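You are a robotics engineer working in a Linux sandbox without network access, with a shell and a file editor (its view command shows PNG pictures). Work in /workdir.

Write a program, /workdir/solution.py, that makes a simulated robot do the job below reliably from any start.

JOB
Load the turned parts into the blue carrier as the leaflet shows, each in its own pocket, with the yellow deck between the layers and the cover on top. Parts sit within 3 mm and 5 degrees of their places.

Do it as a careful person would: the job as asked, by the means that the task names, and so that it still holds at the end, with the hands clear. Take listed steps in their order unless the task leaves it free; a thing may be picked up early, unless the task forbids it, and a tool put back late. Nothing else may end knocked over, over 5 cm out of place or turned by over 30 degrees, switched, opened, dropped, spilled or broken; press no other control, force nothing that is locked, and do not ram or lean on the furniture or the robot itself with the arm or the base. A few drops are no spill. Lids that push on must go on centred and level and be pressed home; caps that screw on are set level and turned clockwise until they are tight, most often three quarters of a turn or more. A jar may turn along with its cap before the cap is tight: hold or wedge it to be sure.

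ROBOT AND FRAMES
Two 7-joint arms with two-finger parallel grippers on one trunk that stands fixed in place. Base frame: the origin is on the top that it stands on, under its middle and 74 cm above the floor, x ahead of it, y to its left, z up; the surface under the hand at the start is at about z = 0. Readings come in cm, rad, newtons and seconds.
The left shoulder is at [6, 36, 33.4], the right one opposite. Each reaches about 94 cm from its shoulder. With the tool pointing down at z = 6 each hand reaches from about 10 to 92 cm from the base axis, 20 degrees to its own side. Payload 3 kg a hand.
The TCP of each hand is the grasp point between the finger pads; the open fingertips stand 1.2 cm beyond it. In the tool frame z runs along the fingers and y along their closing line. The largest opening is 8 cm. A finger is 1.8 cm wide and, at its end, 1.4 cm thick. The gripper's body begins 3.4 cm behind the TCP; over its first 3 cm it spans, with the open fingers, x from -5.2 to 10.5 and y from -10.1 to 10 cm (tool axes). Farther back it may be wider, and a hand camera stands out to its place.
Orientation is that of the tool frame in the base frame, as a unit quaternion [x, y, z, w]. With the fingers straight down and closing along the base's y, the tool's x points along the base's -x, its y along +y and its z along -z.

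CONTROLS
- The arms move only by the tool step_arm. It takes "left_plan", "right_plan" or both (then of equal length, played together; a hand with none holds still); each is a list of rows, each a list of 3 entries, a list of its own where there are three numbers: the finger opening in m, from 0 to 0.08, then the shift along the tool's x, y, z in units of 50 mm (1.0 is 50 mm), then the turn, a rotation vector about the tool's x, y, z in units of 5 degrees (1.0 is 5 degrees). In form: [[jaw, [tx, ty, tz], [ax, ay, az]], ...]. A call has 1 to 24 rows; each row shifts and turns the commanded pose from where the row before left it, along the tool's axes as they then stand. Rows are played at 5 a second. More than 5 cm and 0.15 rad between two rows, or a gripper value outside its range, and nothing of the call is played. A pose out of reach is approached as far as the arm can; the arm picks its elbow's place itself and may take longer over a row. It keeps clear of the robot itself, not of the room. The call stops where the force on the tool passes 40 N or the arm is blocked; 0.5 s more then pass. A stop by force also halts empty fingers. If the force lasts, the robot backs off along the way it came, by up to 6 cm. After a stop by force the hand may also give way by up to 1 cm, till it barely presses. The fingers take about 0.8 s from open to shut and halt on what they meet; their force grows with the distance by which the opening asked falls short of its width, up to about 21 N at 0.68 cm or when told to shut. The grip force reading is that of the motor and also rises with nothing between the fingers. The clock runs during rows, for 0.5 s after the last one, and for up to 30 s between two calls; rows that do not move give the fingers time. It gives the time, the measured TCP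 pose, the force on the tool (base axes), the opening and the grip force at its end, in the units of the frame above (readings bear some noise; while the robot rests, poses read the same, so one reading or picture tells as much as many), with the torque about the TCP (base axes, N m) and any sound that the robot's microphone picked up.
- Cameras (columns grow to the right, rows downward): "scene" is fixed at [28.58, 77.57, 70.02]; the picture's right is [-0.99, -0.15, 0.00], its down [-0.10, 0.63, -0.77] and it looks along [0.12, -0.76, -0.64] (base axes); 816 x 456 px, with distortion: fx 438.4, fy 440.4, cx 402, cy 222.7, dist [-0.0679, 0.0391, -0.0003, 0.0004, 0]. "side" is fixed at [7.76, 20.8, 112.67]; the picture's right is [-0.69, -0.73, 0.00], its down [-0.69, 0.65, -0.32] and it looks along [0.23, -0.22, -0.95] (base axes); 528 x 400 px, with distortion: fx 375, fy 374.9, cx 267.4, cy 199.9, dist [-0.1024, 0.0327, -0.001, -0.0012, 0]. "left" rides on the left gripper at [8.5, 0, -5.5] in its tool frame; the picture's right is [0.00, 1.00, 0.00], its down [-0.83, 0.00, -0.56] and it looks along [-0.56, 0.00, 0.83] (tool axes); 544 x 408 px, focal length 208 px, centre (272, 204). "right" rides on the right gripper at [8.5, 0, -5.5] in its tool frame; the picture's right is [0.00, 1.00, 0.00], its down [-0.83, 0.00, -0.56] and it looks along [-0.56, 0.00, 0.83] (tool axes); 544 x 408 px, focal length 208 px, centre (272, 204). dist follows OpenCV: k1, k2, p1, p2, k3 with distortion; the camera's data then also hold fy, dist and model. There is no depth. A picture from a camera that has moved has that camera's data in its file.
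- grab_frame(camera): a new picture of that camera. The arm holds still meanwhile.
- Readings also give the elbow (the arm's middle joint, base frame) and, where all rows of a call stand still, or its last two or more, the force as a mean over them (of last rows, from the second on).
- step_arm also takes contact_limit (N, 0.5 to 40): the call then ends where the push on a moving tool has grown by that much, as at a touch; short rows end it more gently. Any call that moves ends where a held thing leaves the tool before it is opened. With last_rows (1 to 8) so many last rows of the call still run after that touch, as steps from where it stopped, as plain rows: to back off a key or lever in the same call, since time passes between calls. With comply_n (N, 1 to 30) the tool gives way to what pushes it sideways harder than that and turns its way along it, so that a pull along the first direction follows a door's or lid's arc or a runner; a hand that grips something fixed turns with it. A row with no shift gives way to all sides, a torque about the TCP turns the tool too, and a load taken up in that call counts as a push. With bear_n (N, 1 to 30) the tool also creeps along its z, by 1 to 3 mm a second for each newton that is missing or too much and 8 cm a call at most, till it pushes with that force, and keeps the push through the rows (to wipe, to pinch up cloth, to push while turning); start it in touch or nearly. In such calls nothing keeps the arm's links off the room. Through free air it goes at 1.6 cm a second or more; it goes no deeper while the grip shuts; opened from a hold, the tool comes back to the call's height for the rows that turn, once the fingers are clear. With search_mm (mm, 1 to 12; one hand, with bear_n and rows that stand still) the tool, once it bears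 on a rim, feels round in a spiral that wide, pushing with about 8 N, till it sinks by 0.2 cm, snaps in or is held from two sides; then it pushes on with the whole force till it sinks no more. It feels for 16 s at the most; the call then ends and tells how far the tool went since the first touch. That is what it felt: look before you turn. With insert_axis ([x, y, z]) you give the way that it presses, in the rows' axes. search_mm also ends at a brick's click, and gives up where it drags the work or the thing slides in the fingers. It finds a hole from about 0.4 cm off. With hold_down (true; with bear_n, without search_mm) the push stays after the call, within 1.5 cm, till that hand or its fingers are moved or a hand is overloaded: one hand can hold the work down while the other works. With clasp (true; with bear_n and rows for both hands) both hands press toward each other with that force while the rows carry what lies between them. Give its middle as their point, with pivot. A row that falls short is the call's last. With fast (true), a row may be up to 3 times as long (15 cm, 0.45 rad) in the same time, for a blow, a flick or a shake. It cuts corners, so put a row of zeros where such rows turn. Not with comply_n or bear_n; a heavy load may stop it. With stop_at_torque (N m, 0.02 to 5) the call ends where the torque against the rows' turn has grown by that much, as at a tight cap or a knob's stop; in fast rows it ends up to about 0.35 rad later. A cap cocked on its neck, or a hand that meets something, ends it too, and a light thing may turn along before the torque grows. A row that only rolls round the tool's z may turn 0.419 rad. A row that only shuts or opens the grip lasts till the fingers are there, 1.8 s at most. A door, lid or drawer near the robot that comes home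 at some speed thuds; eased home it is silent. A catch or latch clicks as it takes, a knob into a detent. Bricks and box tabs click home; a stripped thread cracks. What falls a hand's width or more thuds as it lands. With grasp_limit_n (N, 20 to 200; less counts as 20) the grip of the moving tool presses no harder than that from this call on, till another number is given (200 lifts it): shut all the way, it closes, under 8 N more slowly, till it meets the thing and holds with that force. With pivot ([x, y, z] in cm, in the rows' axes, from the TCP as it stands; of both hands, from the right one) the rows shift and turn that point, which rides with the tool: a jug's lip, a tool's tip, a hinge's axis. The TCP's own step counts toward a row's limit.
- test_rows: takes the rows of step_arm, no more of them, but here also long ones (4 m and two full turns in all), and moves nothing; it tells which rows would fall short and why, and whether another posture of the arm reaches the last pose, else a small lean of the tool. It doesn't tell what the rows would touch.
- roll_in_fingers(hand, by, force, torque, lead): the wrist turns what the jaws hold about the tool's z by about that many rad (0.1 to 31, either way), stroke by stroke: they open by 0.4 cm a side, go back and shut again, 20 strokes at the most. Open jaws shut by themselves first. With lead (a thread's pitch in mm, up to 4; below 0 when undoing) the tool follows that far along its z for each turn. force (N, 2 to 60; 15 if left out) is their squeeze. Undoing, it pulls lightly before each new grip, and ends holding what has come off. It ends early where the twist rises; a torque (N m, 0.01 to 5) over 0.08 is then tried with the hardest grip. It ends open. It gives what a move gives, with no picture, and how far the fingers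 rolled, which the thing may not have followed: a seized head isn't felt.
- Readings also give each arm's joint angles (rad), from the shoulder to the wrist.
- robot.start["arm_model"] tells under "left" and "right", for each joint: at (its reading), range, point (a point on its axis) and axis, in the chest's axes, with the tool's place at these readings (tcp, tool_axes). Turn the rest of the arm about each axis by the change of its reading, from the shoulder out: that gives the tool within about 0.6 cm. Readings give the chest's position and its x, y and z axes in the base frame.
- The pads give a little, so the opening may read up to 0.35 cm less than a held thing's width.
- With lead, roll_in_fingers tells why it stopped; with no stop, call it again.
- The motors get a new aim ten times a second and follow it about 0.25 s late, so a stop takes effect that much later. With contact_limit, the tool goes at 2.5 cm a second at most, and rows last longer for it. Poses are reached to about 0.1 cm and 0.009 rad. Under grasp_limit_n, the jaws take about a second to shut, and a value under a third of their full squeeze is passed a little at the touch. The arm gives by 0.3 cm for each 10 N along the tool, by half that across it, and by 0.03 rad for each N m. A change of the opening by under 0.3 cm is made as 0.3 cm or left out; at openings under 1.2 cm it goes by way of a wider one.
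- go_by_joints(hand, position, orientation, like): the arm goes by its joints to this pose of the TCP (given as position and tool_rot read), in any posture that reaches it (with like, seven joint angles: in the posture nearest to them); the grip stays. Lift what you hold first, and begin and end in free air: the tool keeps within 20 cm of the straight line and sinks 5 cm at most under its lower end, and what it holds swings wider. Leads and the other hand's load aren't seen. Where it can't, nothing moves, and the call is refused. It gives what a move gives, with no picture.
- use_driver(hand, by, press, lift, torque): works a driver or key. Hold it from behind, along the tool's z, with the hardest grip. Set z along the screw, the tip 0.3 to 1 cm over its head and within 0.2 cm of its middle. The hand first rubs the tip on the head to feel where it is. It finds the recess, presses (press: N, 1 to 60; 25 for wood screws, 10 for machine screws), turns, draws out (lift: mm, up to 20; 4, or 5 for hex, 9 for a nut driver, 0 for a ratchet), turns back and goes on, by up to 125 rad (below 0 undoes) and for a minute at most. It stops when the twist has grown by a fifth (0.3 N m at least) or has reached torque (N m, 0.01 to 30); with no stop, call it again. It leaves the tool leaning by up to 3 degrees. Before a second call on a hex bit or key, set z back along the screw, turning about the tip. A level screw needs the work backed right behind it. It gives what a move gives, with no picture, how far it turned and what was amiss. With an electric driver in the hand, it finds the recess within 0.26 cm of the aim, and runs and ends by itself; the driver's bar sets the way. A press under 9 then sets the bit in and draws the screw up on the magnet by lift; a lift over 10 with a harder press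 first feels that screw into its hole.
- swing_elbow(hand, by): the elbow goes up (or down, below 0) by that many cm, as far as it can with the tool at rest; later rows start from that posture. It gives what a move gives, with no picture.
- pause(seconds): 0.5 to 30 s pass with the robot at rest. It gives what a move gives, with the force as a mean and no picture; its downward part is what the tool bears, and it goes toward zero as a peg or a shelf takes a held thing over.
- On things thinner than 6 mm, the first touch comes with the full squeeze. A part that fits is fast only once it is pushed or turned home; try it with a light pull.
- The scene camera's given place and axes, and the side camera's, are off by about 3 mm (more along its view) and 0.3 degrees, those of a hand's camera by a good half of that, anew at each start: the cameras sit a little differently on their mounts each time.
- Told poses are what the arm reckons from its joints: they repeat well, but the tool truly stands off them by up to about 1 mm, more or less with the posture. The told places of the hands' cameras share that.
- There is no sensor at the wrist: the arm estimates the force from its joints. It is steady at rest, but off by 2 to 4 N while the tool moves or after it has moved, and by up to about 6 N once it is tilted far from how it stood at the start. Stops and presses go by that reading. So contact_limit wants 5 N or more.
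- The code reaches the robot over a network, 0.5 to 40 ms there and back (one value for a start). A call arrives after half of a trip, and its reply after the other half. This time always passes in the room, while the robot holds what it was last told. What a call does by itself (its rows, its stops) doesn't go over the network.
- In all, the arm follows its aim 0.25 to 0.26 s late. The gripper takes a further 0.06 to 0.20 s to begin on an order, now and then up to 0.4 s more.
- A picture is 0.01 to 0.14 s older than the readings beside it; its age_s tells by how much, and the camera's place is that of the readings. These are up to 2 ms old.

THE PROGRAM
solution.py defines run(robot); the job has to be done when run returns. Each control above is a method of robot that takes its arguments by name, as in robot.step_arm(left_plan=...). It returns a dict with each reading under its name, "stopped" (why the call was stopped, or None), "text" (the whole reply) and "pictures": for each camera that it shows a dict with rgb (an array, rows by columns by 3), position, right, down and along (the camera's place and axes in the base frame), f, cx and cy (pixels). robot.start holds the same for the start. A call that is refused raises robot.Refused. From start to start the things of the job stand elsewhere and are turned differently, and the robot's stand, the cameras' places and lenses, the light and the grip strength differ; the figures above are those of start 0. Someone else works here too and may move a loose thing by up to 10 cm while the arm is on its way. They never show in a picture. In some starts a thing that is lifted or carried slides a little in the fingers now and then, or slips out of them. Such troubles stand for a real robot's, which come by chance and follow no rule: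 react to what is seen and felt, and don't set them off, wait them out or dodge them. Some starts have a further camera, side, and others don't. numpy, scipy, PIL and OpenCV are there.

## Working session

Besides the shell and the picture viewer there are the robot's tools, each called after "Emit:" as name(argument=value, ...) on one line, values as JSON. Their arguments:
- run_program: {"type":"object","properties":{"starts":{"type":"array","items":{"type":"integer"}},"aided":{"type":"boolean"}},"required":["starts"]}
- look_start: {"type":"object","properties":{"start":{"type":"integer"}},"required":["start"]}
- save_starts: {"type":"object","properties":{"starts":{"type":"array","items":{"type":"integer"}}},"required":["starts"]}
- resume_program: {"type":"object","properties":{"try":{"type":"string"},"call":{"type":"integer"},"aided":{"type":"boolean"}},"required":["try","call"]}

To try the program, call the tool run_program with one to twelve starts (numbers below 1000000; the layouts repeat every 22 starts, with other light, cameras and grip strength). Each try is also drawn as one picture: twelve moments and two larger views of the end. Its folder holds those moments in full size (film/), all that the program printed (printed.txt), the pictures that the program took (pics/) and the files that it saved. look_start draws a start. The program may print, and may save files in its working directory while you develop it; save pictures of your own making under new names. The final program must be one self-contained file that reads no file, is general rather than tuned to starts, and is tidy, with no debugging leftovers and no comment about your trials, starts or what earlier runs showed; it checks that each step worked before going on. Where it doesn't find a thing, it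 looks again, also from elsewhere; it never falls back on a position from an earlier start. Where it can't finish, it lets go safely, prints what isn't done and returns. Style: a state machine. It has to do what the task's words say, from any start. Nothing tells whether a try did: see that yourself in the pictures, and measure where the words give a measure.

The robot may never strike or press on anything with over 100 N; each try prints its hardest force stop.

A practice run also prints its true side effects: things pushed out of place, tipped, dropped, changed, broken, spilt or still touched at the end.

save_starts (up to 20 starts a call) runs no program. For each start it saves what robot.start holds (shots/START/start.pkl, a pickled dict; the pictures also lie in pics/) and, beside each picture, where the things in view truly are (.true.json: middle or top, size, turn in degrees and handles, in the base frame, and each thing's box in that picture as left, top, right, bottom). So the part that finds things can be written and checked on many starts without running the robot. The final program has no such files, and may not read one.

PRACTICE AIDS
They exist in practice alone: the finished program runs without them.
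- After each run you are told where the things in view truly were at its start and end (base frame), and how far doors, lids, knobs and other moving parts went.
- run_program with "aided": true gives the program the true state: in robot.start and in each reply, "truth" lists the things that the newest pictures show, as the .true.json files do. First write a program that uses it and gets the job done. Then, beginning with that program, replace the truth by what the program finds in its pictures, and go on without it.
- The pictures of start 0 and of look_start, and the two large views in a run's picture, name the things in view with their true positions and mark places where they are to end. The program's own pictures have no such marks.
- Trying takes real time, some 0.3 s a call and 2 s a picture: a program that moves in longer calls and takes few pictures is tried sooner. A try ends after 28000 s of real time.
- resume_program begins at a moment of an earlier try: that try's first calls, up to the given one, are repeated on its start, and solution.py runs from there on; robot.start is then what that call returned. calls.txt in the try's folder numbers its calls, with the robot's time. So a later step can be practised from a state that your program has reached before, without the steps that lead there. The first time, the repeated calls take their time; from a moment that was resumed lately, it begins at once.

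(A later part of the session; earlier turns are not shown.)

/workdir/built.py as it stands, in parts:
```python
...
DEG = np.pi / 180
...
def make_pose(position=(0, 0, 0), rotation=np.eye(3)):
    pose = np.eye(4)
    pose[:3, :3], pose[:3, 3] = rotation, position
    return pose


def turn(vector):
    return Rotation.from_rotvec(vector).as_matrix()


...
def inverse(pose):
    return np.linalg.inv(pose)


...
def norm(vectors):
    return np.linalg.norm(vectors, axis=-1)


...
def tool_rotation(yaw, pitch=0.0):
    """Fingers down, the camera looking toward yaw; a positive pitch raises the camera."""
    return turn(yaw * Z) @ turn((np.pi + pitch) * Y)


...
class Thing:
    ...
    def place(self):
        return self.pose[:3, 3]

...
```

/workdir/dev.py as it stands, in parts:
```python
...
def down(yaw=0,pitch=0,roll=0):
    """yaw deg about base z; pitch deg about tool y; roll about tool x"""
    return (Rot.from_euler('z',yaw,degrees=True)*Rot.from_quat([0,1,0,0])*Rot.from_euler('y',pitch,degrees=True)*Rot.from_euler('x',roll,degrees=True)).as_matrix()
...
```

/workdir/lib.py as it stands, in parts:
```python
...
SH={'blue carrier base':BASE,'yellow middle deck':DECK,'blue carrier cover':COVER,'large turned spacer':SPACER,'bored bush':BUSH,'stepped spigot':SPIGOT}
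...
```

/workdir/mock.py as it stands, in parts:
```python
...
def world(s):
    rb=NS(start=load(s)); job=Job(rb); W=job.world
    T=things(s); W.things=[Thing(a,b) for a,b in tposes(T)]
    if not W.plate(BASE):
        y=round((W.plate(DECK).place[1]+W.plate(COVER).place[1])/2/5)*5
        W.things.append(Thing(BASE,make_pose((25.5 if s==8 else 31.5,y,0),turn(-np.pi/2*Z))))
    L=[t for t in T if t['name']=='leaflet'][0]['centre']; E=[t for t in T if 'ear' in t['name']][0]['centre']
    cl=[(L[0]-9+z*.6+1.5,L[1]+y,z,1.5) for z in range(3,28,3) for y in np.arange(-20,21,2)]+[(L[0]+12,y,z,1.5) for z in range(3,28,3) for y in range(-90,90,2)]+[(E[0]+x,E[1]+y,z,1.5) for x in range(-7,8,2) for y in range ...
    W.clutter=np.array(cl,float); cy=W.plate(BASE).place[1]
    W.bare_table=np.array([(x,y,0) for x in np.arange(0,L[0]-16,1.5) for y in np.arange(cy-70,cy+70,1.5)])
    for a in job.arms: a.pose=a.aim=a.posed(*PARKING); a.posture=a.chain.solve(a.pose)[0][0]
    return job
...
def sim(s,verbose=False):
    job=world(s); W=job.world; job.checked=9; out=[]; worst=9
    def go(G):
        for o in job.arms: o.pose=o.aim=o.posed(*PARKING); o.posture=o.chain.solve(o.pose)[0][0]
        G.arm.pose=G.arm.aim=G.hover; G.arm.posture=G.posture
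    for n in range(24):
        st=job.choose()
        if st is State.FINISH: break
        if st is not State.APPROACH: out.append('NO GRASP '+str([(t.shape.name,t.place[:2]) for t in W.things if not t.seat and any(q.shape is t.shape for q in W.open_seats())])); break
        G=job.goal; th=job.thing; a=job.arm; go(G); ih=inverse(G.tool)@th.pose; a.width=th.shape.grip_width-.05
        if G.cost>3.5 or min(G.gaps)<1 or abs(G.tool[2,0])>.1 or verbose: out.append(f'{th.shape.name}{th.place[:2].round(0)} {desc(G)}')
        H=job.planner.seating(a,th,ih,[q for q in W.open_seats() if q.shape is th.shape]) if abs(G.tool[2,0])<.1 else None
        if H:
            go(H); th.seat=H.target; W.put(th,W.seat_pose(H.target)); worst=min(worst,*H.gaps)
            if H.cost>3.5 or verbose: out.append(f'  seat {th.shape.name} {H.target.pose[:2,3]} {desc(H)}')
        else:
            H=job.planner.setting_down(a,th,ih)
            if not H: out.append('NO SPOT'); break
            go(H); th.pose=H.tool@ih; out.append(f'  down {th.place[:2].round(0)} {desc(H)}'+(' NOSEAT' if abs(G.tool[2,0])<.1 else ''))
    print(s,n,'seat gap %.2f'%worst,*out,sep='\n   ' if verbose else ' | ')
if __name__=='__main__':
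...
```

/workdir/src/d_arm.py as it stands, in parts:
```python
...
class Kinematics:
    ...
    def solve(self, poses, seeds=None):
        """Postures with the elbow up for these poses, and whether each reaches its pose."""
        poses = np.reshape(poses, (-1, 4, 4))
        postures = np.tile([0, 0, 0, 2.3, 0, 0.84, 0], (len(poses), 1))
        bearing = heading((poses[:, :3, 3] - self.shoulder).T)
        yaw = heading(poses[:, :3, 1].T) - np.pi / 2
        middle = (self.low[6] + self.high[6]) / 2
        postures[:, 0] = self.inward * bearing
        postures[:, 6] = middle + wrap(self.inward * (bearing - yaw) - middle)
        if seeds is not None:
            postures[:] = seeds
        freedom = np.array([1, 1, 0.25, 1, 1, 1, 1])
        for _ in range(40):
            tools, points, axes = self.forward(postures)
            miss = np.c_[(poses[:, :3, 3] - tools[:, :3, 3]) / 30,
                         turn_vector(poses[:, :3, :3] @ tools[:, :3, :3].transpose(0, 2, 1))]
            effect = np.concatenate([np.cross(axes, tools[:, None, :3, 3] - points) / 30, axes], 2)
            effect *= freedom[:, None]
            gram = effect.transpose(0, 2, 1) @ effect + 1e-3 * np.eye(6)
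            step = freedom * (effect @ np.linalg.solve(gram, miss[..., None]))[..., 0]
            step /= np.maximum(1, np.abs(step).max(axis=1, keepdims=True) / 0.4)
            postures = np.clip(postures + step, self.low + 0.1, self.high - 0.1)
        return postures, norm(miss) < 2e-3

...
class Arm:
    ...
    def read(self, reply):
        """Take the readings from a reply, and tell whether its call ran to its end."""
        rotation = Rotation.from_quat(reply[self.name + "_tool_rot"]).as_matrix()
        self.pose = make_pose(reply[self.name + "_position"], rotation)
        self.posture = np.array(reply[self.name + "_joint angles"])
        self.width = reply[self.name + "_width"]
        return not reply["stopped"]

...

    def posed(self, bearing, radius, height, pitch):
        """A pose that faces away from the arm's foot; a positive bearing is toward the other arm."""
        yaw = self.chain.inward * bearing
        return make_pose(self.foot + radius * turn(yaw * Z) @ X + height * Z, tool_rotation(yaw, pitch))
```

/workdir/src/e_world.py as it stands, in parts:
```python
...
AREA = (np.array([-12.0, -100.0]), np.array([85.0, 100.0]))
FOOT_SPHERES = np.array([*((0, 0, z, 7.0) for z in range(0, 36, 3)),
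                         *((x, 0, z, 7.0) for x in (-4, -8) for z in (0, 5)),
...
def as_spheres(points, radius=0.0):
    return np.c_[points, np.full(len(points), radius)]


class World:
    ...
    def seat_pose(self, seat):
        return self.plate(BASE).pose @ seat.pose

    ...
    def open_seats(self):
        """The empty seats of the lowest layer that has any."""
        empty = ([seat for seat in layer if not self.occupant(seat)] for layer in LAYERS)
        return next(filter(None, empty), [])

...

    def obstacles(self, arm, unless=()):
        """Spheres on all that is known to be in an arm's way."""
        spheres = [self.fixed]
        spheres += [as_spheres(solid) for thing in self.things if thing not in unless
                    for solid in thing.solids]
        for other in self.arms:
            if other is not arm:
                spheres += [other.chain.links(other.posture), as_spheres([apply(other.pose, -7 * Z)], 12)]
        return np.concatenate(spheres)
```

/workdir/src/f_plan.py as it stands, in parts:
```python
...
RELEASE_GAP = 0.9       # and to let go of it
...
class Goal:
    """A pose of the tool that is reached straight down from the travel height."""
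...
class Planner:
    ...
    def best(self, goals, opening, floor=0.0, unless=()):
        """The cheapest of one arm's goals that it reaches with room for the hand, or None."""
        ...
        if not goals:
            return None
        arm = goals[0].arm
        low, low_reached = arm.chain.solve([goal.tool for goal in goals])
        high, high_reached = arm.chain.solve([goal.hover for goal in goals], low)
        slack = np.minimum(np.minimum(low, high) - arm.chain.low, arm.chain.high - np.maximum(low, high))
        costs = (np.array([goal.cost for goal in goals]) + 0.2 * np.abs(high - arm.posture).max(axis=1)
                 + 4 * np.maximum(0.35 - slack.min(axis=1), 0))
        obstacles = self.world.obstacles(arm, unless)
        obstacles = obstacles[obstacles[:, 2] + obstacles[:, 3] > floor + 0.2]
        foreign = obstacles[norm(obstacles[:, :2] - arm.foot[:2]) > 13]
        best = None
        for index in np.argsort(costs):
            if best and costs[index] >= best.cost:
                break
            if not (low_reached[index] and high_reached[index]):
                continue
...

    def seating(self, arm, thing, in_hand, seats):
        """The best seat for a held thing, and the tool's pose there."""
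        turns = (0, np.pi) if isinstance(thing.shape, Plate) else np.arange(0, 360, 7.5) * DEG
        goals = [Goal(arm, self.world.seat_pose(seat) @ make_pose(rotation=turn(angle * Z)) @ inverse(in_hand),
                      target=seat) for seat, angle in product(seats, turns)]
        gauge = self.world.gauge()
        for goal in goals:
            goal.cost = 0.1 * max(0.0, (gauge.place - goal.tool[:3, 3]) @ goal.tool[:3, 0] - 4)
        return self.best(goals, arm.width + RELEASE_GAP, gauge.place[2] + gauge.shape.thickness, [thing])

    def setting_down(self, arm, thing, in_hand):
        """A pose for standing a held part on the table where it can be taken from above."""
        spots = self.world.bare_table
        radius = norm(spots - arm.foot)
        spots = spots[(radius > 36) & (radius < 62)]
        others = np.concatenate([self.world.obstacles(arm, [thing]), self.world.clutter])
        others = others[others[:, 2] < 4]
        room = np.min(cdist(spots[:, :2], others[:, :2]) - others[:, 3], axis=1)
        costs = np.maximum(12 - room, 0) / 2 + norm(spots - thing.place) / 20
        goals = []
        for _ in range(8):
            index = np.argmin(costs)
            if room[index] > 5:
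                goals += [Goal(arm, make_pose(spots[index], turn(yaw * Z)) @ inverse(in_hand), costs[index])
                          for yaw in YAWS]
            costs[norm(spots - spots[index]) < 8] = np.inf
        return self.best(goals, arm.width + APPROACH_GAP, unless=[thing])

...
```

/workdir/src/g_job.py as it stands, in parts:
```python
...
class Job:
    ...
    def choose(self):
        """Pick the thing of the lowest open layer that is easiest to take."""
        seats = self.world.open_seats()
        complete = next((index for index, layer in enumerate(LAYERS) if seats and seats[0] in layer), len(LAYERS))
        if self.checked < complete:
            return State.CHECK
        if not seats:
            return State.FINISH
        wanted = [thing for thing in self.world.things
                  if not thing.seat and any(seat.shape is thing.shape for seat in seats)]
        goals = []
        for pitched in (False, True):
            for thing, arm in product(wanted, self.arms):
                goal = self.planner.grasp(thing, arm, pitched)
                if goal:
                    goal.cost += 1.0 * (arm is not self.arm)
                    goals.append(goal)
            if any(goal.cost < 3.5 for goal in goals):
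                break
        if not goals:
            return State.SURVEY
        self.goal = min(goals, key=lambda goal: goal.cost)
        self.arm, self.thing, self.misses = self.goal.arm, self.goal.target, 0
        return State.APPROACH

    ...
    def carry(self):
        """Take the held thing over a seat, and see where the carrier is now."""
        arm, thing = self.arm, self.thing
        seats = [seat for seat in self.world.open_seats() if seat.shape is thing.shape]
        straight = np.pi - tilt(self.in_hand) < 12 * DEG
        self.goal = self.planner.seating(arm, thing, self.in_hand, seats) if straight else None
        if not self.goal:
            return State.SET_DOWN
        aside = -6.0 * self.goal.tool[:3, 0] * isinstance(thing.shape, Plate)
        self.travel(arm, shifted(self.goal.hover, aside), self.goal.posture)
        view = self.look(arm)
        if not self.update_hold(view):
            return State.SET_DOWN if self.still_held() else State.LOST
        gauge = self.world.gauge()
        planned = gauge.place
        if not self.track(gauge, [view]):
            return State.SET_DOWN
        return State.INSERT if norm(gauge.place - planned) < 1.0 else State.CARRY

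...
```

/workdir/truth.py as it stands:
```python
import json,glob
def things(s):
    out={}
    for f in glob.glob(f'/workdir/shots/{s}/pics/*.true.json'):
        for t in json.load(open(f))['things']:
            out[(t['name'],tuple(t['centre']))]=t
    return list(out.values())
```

```bash
cd /workdir; python - <<'E'
s=open('src/f_plan.py').read()
a=s.index("    def seating("); b=s.index("        others = np.concatenate([self.world.obstacles(arm, [thing]), self.world.clutter])")
s=s[:a]+'''    def seating(self, arm, thing, in_hand):
        """The best open seat for a held thing, and the tool's pose there."""
        shape, gauge = thing.shape, self.world.gauge()
        other = next(other for other in self.world.arms if other is not arm)
        turns = (0, np.pi) if isinstance(shape, Plate) else np.arange(0, 360, 7.5) * DEG
        goals = []
        for seat, angle in product(self.world.open_seats(), turns):
            if seat.shape is shape:
                tool = self.world.seat_pose(seat) @ make_pose(rotation=turn(angle * Z)) @ inverse(in_hand)
                behind_fingers = (gauge.place - tool[:3, 3]) @ tool[:3, 0] < -2
                goals.append(Goal(arm, tool, 0.4 * behind_fingers + 2.5 * other.works_at(tool[:3, 3]), seat))
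        return self.best(goals, shape.grip_width + RELEASE_GAP, gauge.place[2] + gauge.shape.thickness, [thing])

    def able_to_seat(self, thing):
        """The arms that could seat a thing if they held it straight."""
        straight = inverse(make_pose(thing.shape.grip_height * Z, tool_rotation(np.pi / 2)))
        return [arm for arm in self.world.arms if self.seating(arm, thing, straight)]

    def setting_down(self, arm, thing, in_hand):
        """A pose for standing a held part on the table, where an arm can take it on to its seat."""
        spots = self.world.bare_table
        takers = self.able_to_seat(thing) or [arm]
        spots = spots[arm.works_at(spots) & np.any([taker.works_at(spots) for taker in takers], axis=0)]
'''+s[b:]
open('src/f_plan.py','w').write(s)
s=open('src/d_arm.py').read()
s=s.replace("self.low + 0.1, self.high - 0.1","self.low + 0.07, self.high - 0.07").replace('''    def posed(self''','''    def works_at(self, places):
        """Whether the arm works with ease at these places, with its fingers straight down."""
        radius = norm((places - self.foot)[..., :2])
        return (radius > 34) & (radius < 68)

    def posed(self''')
open('src/d_arm.py','w').write(s)
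s=open('src/e_world.py').read()
a=s.index("        for other in self.arms:\n            if other is not arm:"); 
s=s[:a]+"        return np.concatenate(spheres)\n"
s=s.replace('''    def obstacles(self, arm, unless=()):
        """Spheres on all that is known to be in an arm's way."""''','''    def obstacles(self, unless=()):
        """Spheres on all that is known to be in an arm's way while the other one is parked."""''')
open('src/e_world.py','w').write(s)
s=open('src/f_plan.py').read()
s=s.replace("obstacles(arm, ","obstacles(")
open('src/f_plan.py','w').write(s)
s=open('src/e_world.py').read()
s=s.replace("FOOT_SPHERES = np.array([*((0, 0, z, 7.0) for z in range(0, 36, 3)),","FOOT_SPHERES = np.array([*((0, 0, z, 7.0) for z in range(0, 36, 3)),")
s=s.replace('''    def obstacles(self, unless=()):''','''    def obstacles(self, arm, unless=()):''').replace('''        spheres = [self.fixed]
''','''        spheres = [self.fixed]
        spheres += [as_spheres(other.chain.shoulder + np.outer((-2, 8, 18, 28), Z), 13.0)
                    for other in self.arms if other is not arm]
''')
open('src/e_world.py','w').write(s)
s=open('src/f_plan.py').read()
s=s.replace("obstacles(","obstacles(arm, ")
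open('src/f_plan.py','w').write(s)
s=open('src/g_job.py').read()
s=s.replace('''        goals = []
        for pitched''','''        able = {shape: self.planner.able_to_seat(thing) for shape, thing in {t.shape: t for t in wanted}.items()}
        goals = []
        for pitched''').replace("goal.cost += 1.0 * (arm is not self.arm)","goal.cost += 1.0 * (arm is not self.arm) + 8.0 * (arm not in able[thing.shape])")
s=s.replace('''        seats = [seat for seat in self.world.open_seats() if seat.shape is thing.shape]
''','').replace("self.in_hand, seats) if","self.in_hand) if")
open('src/g_job.py','w').write(s)
s=open('mock.py').read()
s=s.replace("ih,[q for q in W.open_seats() if q.shape is th.shape])","ih)").replace("E=[t for t in T if 'ear' in t['name']][0]['centre']","E=[t for t in T if t['name'] not in SH and t['name']!='leaflet']; job.extra=[(t['name'],t['centre'],t['size']) for t in E]; E=E[0]['centre'] if E else (66,200)")
s=s.replace("print(s,n,'seat gap %.2f'%worst,","print(s,n,'seat gap %.2f'%worst,*[e for e in job.extra if 'ear' not in e[0]],")
open('mock.py','w').write(s)
E
export OMP_NUM_THREADS=1; time (python mock.py `seq 0 10` > tmp/m1.txt & python mock.py `seq 11 21` > tmp/m2.txt; wait); cat tmp/m1.txt tmp/m2.txt | sed 's/ y-\?[0-9]*//g; s/\. /,/g; s/\.\]/]/g; s/  */ /g; s/\/[0-9][0-9]\.[0-9]//g' | cut -c1-520
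```

```text
0 | 17 | seat gap 0.75 | seat spacer [-7.2 -4,] r p-0 c4.5 g0.8 | spacer[13,19] r p-0 c1.4 g0.8 | seat spacer [7.2 4,] r p-0 c4.5 g1.1 | spacer[ 27,-35] l p-0 c5.5 g0.6 | bush[ 30,-45] r p35 c4.5 g6.8 | down [ 36,-54] r p35 c0.6 g4.6 | spigot[ 8,-20] r p45 c4.7 g2.5 | down [14,12] r p45 c1.8 g1.8 | bush[ 16,-47] r p55 c4.9 g5.2 | down [ 30,-60] r p55 c1.1 g9.8
1 | 19 | seat gap 0.73 | spacer[12,21] r p-20 c2.8 g1.8 | down [12,15] r p-20 c0.4 g2.2 | seat spacer [-7.2 4,] r p-0 c4.1 g0.8 | spacer[19,44] l p45 c6.2 g1.3 | down [28,62] l p45 c1.1 g4.3 | seat spacer [ 7.2 -4,] l p-0 c4.6 g0.7 | bush[ 7,-10] l p-20 c3.3 g2.1 | down [ 12,-14] l p-20 c0.4 g2.8 | seat bush [-7.2 4,] l p-0 c3.8 g1.5 | spigot[27,43] l p45 c3.9 g9.1 | down [39,45] l p45 c0.7 g9.6/9.5 | seat spigot [ 0,-4] l p-0 c3.7 g1.9 | bush[ 23,-37] r p55 c5.5 g7.4 | down [ 40,-38] r p55 c1.0 g7.9
2 | 16 | seat gap 0.76 | seat spacer [-7.2 4,] r p-0 c3.8 g1.3 | spacer[ 18,-61] r p35 c3.6 g6.7 | down [ 17,-69] r p35 c0.5 g5.4 | seat spacer [-7.2 -4,] r p-0 c5.6 g0.8 | spacer[ 29,-41] l p20 c8.6 g0.8 | down [30, 8] l p20 c2.8 g3.4 | bush[25,24] l p45 c5.0 g10.9 | down [36,20] l p45 c0.6 g15.4/8.2 | bush[ 14,-49] r p55 c13.6 g5.7 | down [22, 6] r p55 c3.2 g2.1 | NO GRASP [('spigot', array([ 15.8, -22.4]))]
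3 | 20 | seat gap 0.75 | spacer[ 26,-46] r p35 c4.1 g1.6 | down [ 40,-61] r p35 c1.2 g3.3 | spacer[ 8,-7] l p-20 c4.4 g1.6 | down [ 12,-13] l p-20 c0.5 g2.2 | spacer[ 18,-47] r p45 c5.7 g2.5 | down [ 14,-70] r p45 c1.3 g2.4 | seat spacer [-7.2 -4,] r p-0 c5.2 g0.8 | seat deck [0,0] r p-0 c3.8 g1.6 | seat bush [-7.2 -4,] r p-0 c3.8 g1.6 | bush[ 34,-40] r p35 c3.4 g2.1 | down [ 38,-61] r p35 c1.1 g5.3 | seat bush [7.2 4,] r p-0 c3.9 g1.9 | bush[9,4] l p45 c6.0 g1.1 | down [30,11] l p45 c1.2 g2.0 | spigot[ 26,-53] r p
4 | 20 | seat gap 0.74 | spacer[16,23] r p-20 c2.9 g1.8 | down [18,20] r p-20 c0.2 g4.6 | seat spacer [-7.2 -4,] r p-0 c4.3 g0.8 | spacer[ 25,-45] r p35 c4.3 g1.7 | down [ 30,-60] r p35 c0.9 g2.7 | seat spacer [7.2 4,] r p-0 c4.6 g1.1 | spacer[ 15,-22] l p-20 c4.4 g1.5 | down [ 10,-16] l p-20 c0.7 g2.7 | spigot[37,37] l p20 c3.2 g15.0 | down [40,37] l p20 c0.2 g25.9 | spigot[ 34,-48] r p20 c4.1 g6.1 | down [ 38,-52] r p20 c0.3 g8.2 | bush[ 24,-31] r p55 c5.4 g1.4 | down [ 38,-50] r p55 c1.3 g8.6
5 | 20 | seat gap 0.76 | spacer[11,-2] l p-0 c2.8 g0.5 | seat spacer [-7.2 4,] l p-0 c3.9 g1.1 | spacer[29,39] l p45 c3.8 g5.1 | down [40,40] l p45 c0.6 g5.1/4.6 | seat spacer [7.2 4,] l p-0 c4.3 g0.8 | spacer[14,21] r p-20 c4.1 g2.1 | down [10,15] r p-20 c0.5 g2.6 | seat spacer [-7.2 -4,] r p-0 c4.1 g0.8 | spigot[36,14] r p20 c3.2 g1.4 | down [36,21] r p20 c0.4 g5.3 | bush[ 32,-41] r p35 c3.5 g3.9 | down [ 36,-52] r p35 c0.7 g5.0 | spigot[ 21,-27] l p-20 c5.4 g1.1 | down [ 12,-15] l p-20 c0.9 g1.8 | bush[ 17,-49] 
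6 | 18 | seat gap 0.76 | spacer[ 9,-6] l p-0 c3.3 g0.3 | spacer[29,45] l p-20 c4.0 g2.1 | down [30,62] l p-20 c0.9 g4.5 | seat spacer [ 7.2 -4,] l p-0 c4.7 g0.8 | spacer[12,54] l p55 c4.5 g9.3 | down [15,69] l p55 c0.8 g17.1 | seat spacer [-7.2 4,] l p-0 c4.3 g1.4 | spacer[20,29] r p-20 c6.2 g0.9 | down [14,18] r p-20 c1.5 g1.7 | seat bush [-7.2 4,] l p-0 c3.9 g1.5 | bush[31,33] r p-0 c3.5 g1.9 | spigot[ 18,-28] r p55 c5.1 g4.4 | down [ 40,-33] r p55 c1.3 g5.2/9.1
7 | 23 | seat gap 0.76 | seat spacer [ 7.2 -4,] l p-0 c3.6 g1.4 | seat spacer [ 0,-4] l p-0 c3.6 g2.0 | spacer[22,53] l p45 c4.7 g1.8 | down [27,63] l p45 c0.6 g10.1 | seat spacer [7.2 4,] l p-0 c4.4 g0.8 | spacer[ 21,-33] l p-20 c5.7 g0.9 | down [ 22,-28] l p-20 c0.7 g3.1 | spacer[ 22,-28] l p-20 c3.5 g3.0 | down [ 22,-28] l p-20 c0.4 g3.0 | spacer[ 22,-28] l p-20 c3.5 g3.0 | down [ 22,-28] l p-20 c0.4 g3.0 | spacer[ 22,-28] l p-20 c3.5 g3.0 | down [ 22,-28] l p-20 c0.4 g3.0 | spacer[ 22,-28] l p-20 c3.5 g3.0 | do
8 | 23 | seat gap 0.75 | spacer[11, 4] l p-0 c2.5 g1.0 | seat spacer [-7.2 4,] r p-0 c3.7 g1.4 | spacer[ 24,-58] r p35 c3.6 g3.6 | down [ 26,-64] r p35 c0.3 g7.3 | seat spacer [0,4] r p-0 c4.0 g2.1 | spacer[ 9,-58] r p45 c4.2 g6.5 | down [ 9,-70] r p45 c0.7 g15.1 | seat spacer [-7.2 -4,] r p-0 c5.6 g0.8 | spacer[ 17,-48] r p55 c12.9 g1.9 | down [28, 8] r p55 c5.3 g2.2 | spacer[ 3,10] r p45 c14.8 g0.7 | down [21,23] r p45 c1.2 g1.9 | spacer[21,23] r p-0 c8.4 g1.8 | down [21,23] r p-0 c0.1 g1.8 NOSEAT | spacer[21,23]
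9 | 7 | seat gap 0.75 | spacer[ 14,-19] l p-0 c1.8 g0.8 | seat spacer [-7.2 4,] r p-0 c3.9 g1.3 | spacer[10,-0] l p-20 c4.5 g1.5 | down [18,-0] l p-20 c0.4 g3.2 | spacer[13,20] l p55 c4.6 g2.4 | down [18, 4] l p55 c0.9 g2.2 | NO GRASP [('spacer', array([ 22.7, -41,]))]
10 | 17 | seat gap 0.75 | seat spacer [-7.2 -4,] r p-0 c4.5 g0.8 | spacer[ 26,-38] r p55 c4.1 g4.0 | down [ 22,-68] r p55 c1.7 g2.4 | seat spacer [7.2 4,] r p-0 c5.2 g0.8 | seat spigot [ 0,-4] r p-0 c3.8 g1.9 | bush[29,10] r p-20 c3.4 g2.3 | down [30,16] r p-20 c0.4 g6.6 | seat bush [7.2 4,] r p-0 c3.9 g1.7 | bush[ 18,-42] r p55 c13.3 g3.8 | down [51, 7] r p55 c3.2 g2.2/8.1
11 | 16 | seat gap 0.75 | seat spacer [-7.2 4,] r p-0 c3.7 g1.3 | seat spacer [-7.2 -4,] r p-0 c5.3 g0.8 | spacer[ 34,-70] r p-0 c8.3 g2.2 | down [36,20] r p-0 c5.4 g4.0 NOSEAT | spacer[ 23,-68] r p-0 c9.8 g9.0 | down [36,20] r p-0 c5.4 g4.0 NOSEAT | bush[ 29,-42] l p20 c11.6 g0.3 | down [51,-8] l p20 c2.4 g3.1/6.3 | spigot[ 8,-55] r p55 c13.1 g9.3 | down [22, 6] r p55 c3.6 g2.0 | NO GRASP [('bush', array([ 15.6, -22.8]))]
12 | 17 | seat gap 0.76 | seat spacer [ 0,-4] l p-0 c3.7 g2.3 | seat spacer [ 7.2 -4,] l p-0 c4.5 g0.8 | spacer[ 24,-42] r p55 c4.3 g9.6 | down [ 39,-45] r p55 c0.8 g12.6 | seat spacer [-7.2 4,] r p-0 c4.3 g0.8 | seat bush [-7.2 4,] l p-0 c3.8 g1.5 | spigot[27,42] l p45 c4.0 g2.2 | down [40,38] l p45 c0.8 g2.4/8.3 | seat spigot [ 0,-4] l p-0 c4.0 g1.9 | bush[34,50] l p-20 c11.2 g16.4 | down [48,16] l p-20 c3.4 g3.3/3.4
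13 | 18 | seat gap 0.73 | seat spacer [-7.2 4,] l p-0 c4.2 g1.4 | spacer[30,46] l p35 c3.7 g3.0 | down [36,52] l p35 c0.5 g5.0 | seat spacer [ 7.2 -4,] l p-0 c4.5 g0.8 | spacer[17,45] l p55 c12.9 g2.7 | down [ 34,-15] l p55 c5.7 g2.0 | spigot[20,10] r p-0 c2.8 g0.4 | bush[27,-9] l p20 c4.2 g1.8 | down [ 27,-16] l p20 c0.4 g3.9 | bush[23,60] l p20 c3.5 g13.3 | down [27,63] l p20 c0.3 g25.8 | seat bush [-7.2 4,] l p-0 c3.8 g1.5
14 | 23 | seat gap 0.73 | seat spacer [ 0,-4] l p-0 c3.6 g2.1 | spacer[21,57] l p35 c3.8 g8.4 | down [27,63] l p35 c0.5 g7.8 | seat spacer [-7.2 4,] l p-0 c4.3 g1.4 | spacer[25,42] l p55 c4.4 g2.4 | down [32,58] l p55 c1.0 g2.2 | seat spacer [ 7.2 -4,] l p-0 c4.6 g0.7 | spacer[12,21] r p-20 c5.0 g1.1 | down [15,21] r p-20 c1.6 g1.8 | spacer[15,21] r p-20 c2.8 g2.1 | down [15,21] r p-20 c1.4 g2.1 | spacer[15,21] r p-20 c2.7 g2.1 | down [15,21] r p-20 c1.4 g2.1 | spacer[15,21] r p-20 c2.7 g2.1 | down [15,21] r p-20 c
15 | 18 | seat gap 0.71 | seat spacer [-7.2 -4,] r p-0 c4.4 g0.8 | spacer[16,20] r p-20 c2.9 g2.2 | down [24,30] r p-20 c0.8 g2.9 | seat spacer [7.2 4,] r p-0 c5.2 g0.7 | bush[ 25,-57] r p35 c4.3 g10.1 | down [ 30,-60] r p35 c0.3 g14.6 | spigot[ 20,-44] r p55 c4.8 g6.2 | down [ 36,-53] r p55 c1.0 g13.3 | seat spigot [ 0,-4] r p-0 c3.9 g1.8 | bush[ 10,-22] r p45 c5.0 g3.0 | down [14,12] r p45 c2.0 g1.7 | seat bush [7.2 4,] r p-0 c3.7 g1.5
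16 | 16 | seat gap 0.74 | seat spacer [-7.2 -4,] r p-0 c4.4 g0.8 | seat spacer [7.2 4,] l p-0 c4.3 g0.7 | seat bush [7.2 4,] r p-0 c3.9 g1.5 | spigot[ 23,-38] r p55 c4.5 g4.6 | down [ 36,-53] r p55 c1.1 g5.5 | bush[ 11,-53] r p55 c12.7 g7.5 | down [34,16] r p55 c4.1 g2.2/6.9
17 | 20 | seat gap 0.73 | seat spacer [-7.2 -4,] r p-0 c5.3 g0.8 | spacer[ 28,-64] r p-0 c9.0 g3.2 | down [38,22] r p-0 c4.7 g7.3 NOSEAT | spacer[ 29,-45] l p-20 c8.2 g0.7 | down [ 9,-15] l p-20 c2.6 g1.4 | spigot[21,-7] r p-0 c4.1 g0.4 | seat spigot [0,4] r p-0 c3.6 g2.0 | bush[ 22,-56] r p35 c11.6 g5.4 | down [50, 0] r p35 c3.4 g3.8/3.4 | bush[ 15,-51] r p55 c13.4 g2.2 | down [22, 6] r p55 c3.3 g2.6 | spigot[ 14,-45] r p55 c14.0 g2.5 | down [22, 6] r p55 c2.9 g2.4 | cover[ 49,-36] r p-0 c9.6 g5.5/3.1 | down [ 50,
18 | 22 | seat gap 0.73 | seat spacer [7.2 4,] l p-0 c3.7 g1.2 | seat spacer [ 7.2 -4,] l p-0 c4.6 g1.4 | spacer[36,46] l p-0 c9.3 g3.2 | down [28,-6] l p-0 c3.0 g3.9 NOSEAT | spacer[26,51] l p35 c12.6 g4.6 | down [28,-6] l p35 c3.2 g2.4 | spacer[22,41] l p55 c13.6 g1.8 | down [28,-6] l p55 c2.7 g2.6 | deck[50,43] l p-0 c9.2 g8.6/8.8 | down [28,-6] l p-0 c3.0 g3.1 NOSEAT | seat spigot [0,4] l p-0 c3.7 g2.0 | bush[ 16,-11] r p35 c4.7 g2.9 | down [24,-7] r p35 c0.5 g2.2 | bush[ 12,-20] r p55 c4.5 g3.6 | down [24,-6] 
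19 | 17 | seat gap 0.76 | spacer[ 34,-39] r p35 c3.5 g2.4 | down [ 36,-54] r p35 c0.9 g6.6 | spacer[10, 1] r p-20 c3.5 g1.3 | down [15, 8] r p-20 c1.3 g3.3 | seat spacer [-7.2 -4,] r p-0 c4.4 g0.8 | spacer[20,33] l p45 c5.9 g2.1 | down [40,40] l p45 c1.2 g7.5/4.5 | seat spacer [7.2 4,] l p-0 c4.2 g0.8 | bush[ 37,-30] r p35 c3.5 g1.8 | down [ 36,-54] r p35 c1.4 g5.9 | bush[ 10,-50] r p55 c5.0 g5.2 | down [ 12,-70] r p55 c1.1 g24.5 | seat bush [7.2 4,] r p-0 c3.9 g1.5 | NO GRASP [('spigot', array([ 14.1, -25.5]))]
20 | 19 | seat gap 0.75 | spacer[27,37] l p45 c4.0 g8.1 | down [40,37] l p45 c0.7 g3.8/5.3 | seat spacer [-7.2 4,] l p-0 c3.8 g1.1 | spacer[ 8,20] l p45 c4.7 g2.2 | down [40,37] l p45 c2.1 g4.2/6.6 | seat spacer [7.2 4,] l p-0 c4.3 g0.7 | spacer[ 11,-47] r p55 c6.1 g1.9 | down [ 18,-68] r p55 c1.2 g9.9 | seat spacer [-7.2 -4,] r p-0 c4.7 g0.7 | spigot[ 24,-48] r p45 c4.9 g8.4 | down [ 36,-53] r p45 c0.7 g9.8 | seat spigot [ 0,-4] r p-0 c3.8 g1.8 | bush[ 16,-19] l p20 c6.4 g0.5 | down [ 12,-16] l p20 c0.3 g2.1
21 | 18 | seat gap 0.73 | seat spacer [0,4] l p-0 c3.6 g2.3 | seat spacer [ 7.2 -4,] l p-0 c4.6 g1.1 | spacer[27,57] l p20 c12.3 g2.2 | down [ 38,-23] l p20 c4.4 g6.3 | spacer[11,48] l p55 c14.0 g2.9 | down [ 38,-23] l p55 c4.2 g5.1 | deck[50,38] l p-0 c9.2 g4.0/9.7 | down [ 38,-23] l p-0 c3.3 g6.2 NOSEAT | spigot[30,40] r p-0 c7.0 g0.3 | bush[37,44] l p-0 c10.3 g2.8 | down [28,-6] l p-0 c2.8 g2.6 NOSEAT
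real	2m54.187s
user	5m34.528s
sys	0m2.655s
```

```bash
cd /workdir && ls && wc -l src/* && cat build.sh && cat src/a_model.py
```

```text
ba.py
build.sh
built.py
calib.py
dev.py
geo.py
kin.py
lib.py
mock.py
mont.py
pics
runs
shots
show.py
solution.py
src
start0
t_pads.py
t_survey.py
tmp
truth.py
  268 src/a_model.py
  176 src/b_vision.py
   87 src/c_search.py
  157 src/d_arm.py
  130 src/e_world.py
  165 src/f_plan.py
  347 src/g_job.py
   74 src/z_dev.py
 1404 total
#!/bin/sh
cd /workdir
if [ "$1" = final ]; then cat src/[a-y]_*.py | grep -v '# DEV$' > solution.py; else cat src/[a-z]_*.py > solution.py; fi
python -c "import solution" && wc -l solution.py
"""Load the turned parts into the blue carrier: spacers, deck, spigots and bushes, cover.

Things are found in the hand cameras' pictures by their colour, and then measured by fitting
their known edges. A held thing and its seat are measured by the same camera, so the error of
the camera's mount cancels. A state machine (class Job) takes one thing at a time to its seat.

Lengths are in cm and angles in rad. A pose is a 4 x 4 matrix, in the base frame unless said
otherwise. A thing's own frame lies in the middle of its underside, with z up.
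"""

from dataclasses import dataclass, field
from enum import Enum, auto
from functools import cached_property
from itertools import product

import cv2
import numpy as np
from scipy.ndimage import binary_erosion, binary_opening, gaussian_filter1d
from scipy.spatial.distance import cdist
from scipy.spatial.transform import Rotation

X, Y, Z = np.eye(3)
DEG = np.pi / 180


# --------------------------------------------------------------------------------------------
# Poses
# --------------------------------------------------------------------------------------------

def make_pose(position=(0, 0, 0), rotation=np.eye(3)):
    pose = np.eye(4)
    pose[:3, :3], pose[:3, 3] = rotation, position
    return pose


def turn(vector):
    return Rotation.from_rotvec(vector).as_matrix()


def turn_vector(rotation):
    return Rotation.from_matrix(rotation).as_rotvec()


def inverse(pose):
    return np.linalg.inv(pose)


def apply(pose, points):
    return points @ pose[:3, :3].T + pose[:3, 3]


def shifted(pose, shift):
    return make_pose(pose[:3, 3] + shift, pose[:3, :3])


def at_height(pose, height):
    return shifted(pose, (height - pose[2, 3]) * Z)


def difference(pose, origin):
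    """The shift and the turn, in base axes, that lead from origin to pose."""
    return np.r_[pose[:3, 3] - origin[:3, 3], turn_vector(pose[:3, :3] @ origin[:3, :3].T)]


def displaced(pose, change):
    return make_pose(pose[:3, 3] + change[:3], turn(change[3:]) @ pose[:3, :3])


def norm(vectors):
    return np.linalg.norm(vectors, axis=-1)


def unit(vectors):
    return vectors / np.maximum(norm(vectors), 1e-9)[..., None]


def wrap(angle, period=2 * np.pi):
    return (angle + period / 2) % period - period / 2


def heading(vector):
    return np.arctan2(vector[1], vector[0])


def tilt(pose):
    return np.arccos(np.clip(pose[2, 2], -1, 1))


def tool_rotation(yaw, pitch=0.0):
    """Fingers down, the camera looking toward yaw; a positive pitch raises the camera."""
    return turn(yaw * Z) @ turn((np.pi + pitch) * Y)


def spokes(count):
    angles = (np.arange(count) + 0.5) * 2 * np.pi / count
    return np.c_[np.cos(angles), np.sin(angles), np.zeros(count)]


def spaced(low, high, step):
    return np.linspace(low, high, int(np.ceil(abs(high - low) / step)) + 1)


def cylinder(radius, bottom, top, x=0.0):
    """Points on the wall of an upright cylinder."""
    ring = radius * spokes(max(8, int(9 * radius))) + x * X
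    return np.concatenate([ring + z * Z for z in spaced(bottom, top, 1.0)])


def slab(half_x, half_y, bottom, top):
    """Points on the top and the underside of a box."""
    return np.array(list(product(spaced(-half_x, half_x, 1.0), spaced(-half_y, half_y, 1.0),
                                 (bottom, top))))


# --------------------------------------------------------------------------------------------
# The things of the job
# --------------------------------------------------------------------------------------------

@dataclass
class Edge:
    """Points on an edge. The picture's channel falls where one crosses it toward `across`."""
    channel: str
    points: np.ndarray
    along: np.ndarray
    across: np.ndarray


def level_edge(channel, points, across):
    return Edge(channel, points, np.cross(across, Z), across)


@dataclass(eq=False)
class Part:
    """A turned part: a stack of (radius, top) steps, each with a chamfered top."""
    name: str
    steps: tuple
    grip_height: float
    bore: float = 0.0
    chamfer: float = 0.15

    @property
    def height(self):
        return self.steps[-1][1]

    @property
    def radius(self):
        return self.steps[0][0]

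    @property
    def grip_width(self):
        return 2 * self.steps[-1][0]

    @cached_property
    def solids(self):
        bottoms = [0.0] + [top for _, top in self.steps]
        return [cylinder(radius, bottom, top) for (radius, top), bottom in zip(self.steps, bottoms)]

    def edges(self, eye):
        """The outline of the grey end faces; the walls only mirror what is around them."""
        out = spokes(48)
        edges = []
        for radius, top in self.steps:
            rim = radius * out + (top - self.chamfer) * Z
            hidden = np.sum((eye - rim) * (out + Z), axis=1) < 0
            rim[hidden] += self.chamfer * (Z - out[hidden])
            clear = np.ones(len(rim), bool)
            for other_radius, other_top in self.steps:
                if other_top != top:
                    crossing = rim + (eye - rim) * (other_top - rim[:, 2:]) / (eye[2] - rim[:, 2:])
                    ray = np.linspace(rim, crossing, 6) if other_top > top else crossing[None]
                    clear &= norm(ray[..., :2]).min(axis=0) > other_radius + 0.15
            edges.append(level_edge("grey", rim[clear], out[clear]))
        return edges


@dataclass(eq=False)
class Plate:
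    """The base, the deck or the cover. Holes and pockets are (x, y, radius) of their walls."""
    name: str
    colour: str
    thickness: float
    holes: tuple
    fittings: tuple
    grip_height: float = 0.0
    grip_width: float = 0.0
    chamfer: float = 0.15
    half_length: float = 14.0
    half_width: float = 7.25
    corner: float = 1.2

    @cached_property
    def solids(self):
        return [slab(self.half_length, self.half_width, 0.0, self.thickness), *self.fittings]

    @cached_property
    def outline(self):
        inner = np.array([self.half_length - self.corner, self.half_width - self.corner, 0.0])
        pairs = [(np.sign(out) * inner, out) for out in spokes(12)]
        for side in (-1, 1):
            pairs += [([x, side * inner[1], 0], side * Y) for x in spaced(-inner[0], inner[0], 0.5)]
            pairs += [([side * inner[0], y, 0], side * X) for y in spaced(-inner[1], inner[1], 0.35)]
        points, out = (np.array(column) for column in zip(*pairs))
        return points + self.corner * out + self.thickness * Z, out

    def edges(self, eye):
        points, out = self.outline
        facing = np.sum(unit(eye - points) * out, axis=1)
        wall_shows, wall_hidden = facing > 0.25, facing < 0.0
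        edges = [level_edge(self.colour, points[wall_hidden], out[wall_hidden]),
                 level_edge("light", points[wall_shows], out[wall_shows])]
        ring = spokes(20)
        for x, y, radius in self.holes:
            rim = radius * ring + [x, y, self.thickness - self.chamfer]
            slope = np.sum(unit(rim - eye) * ring, axis=1)
            far, near = slope > 0.28, (slope < -0.15) & (radius > 1)
            rim[near] += self.chamfer * (Z + ring[near])
            edges.append(level_edge("light", rim[far | near], -ring[far | near]))
        return edges


POCKETS = list(product((-7.2, 0.0, 7.2), (-4.0, 4.0)))
POSTS = (-12.2, 12.2)
POST_STEPS = ((1.0, 2.2, 6.3), (0.7, 6.3, 10.5), (0.45, 10.5, 12.2))    # radius, bottom, top

SPACER = Part("spacer", ((2.4, 5.0),), grip_height=3.8)
BUSH = Part("bush", ((2.0, 3.6),), grip_height=2.8, bore=1.1)
SPIGOT = Part("spigot", ((1.6, 2.15), (1.0, 3.6)), grip_height=3.65)
PARTS = (SPACER, BUSH, SPIGOT)
BASE = Plate("carrier", "blue", 2.2,
             holes=tuple((x, y, 2.45) for x, y in POCKETS),
             fittings=tuple(cylinder(*step, x) for x in POSTS for step in POST_STEPS))
DECK = Plate("deck", "yellow", 1.3,
             holes=(*((x, y, 2.05 if x else 1.65) for x, y in POCKETS),
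                    *((x, 0.0, 0.78) for x in POSTS)),
             fittings=(slab(3.0, 0.65, 1.3, 3.6),), grip_height=2.9, grip_width=6.0)
COVER = Plate("cover", "blue", 0.4,
              holes=tuple((x, 0.0, 0.58) for x in POSTS),
              fittings=(cylinder(1.6, 0.4, 3.0),), grip_height=2.3, grip_width=3.2)


@dataclass(eq=False)
class Seat:
    """A thing's place in the carrier's frame. From the height `entry` down, it is guided."""
    shape: object
    pose: np.ndarray
    entry: float


LAYERS = ([Seat(SPACER, make_pose((x, y, 1.1)), 2.2) for x, y in POCKETS],
          [Seat(DECK, make_pose(6.3 * Z), 12.2)],
          [Seat(BUSH if x else SPIGOT, make_pose((x, y, 6.7)), 7.6) for x, y in POCKETS],
          [Seat(COVER, make_pose(10.5 * Z), 12.2)])
PLATE_SEATS = {layer[0].shape: layer[0] for layer in LAYERS[1::2]}


@dataclass(eq=False)
class Thing:
    shape: object
    pose: np.ndarray
    seat: Seat = None

    @property
    def place(self):
        return self.pose[:3, 3]

    @property
    def solids(self):
        return [apply(self.pose, solid) for solid in self.shape.solids]
```

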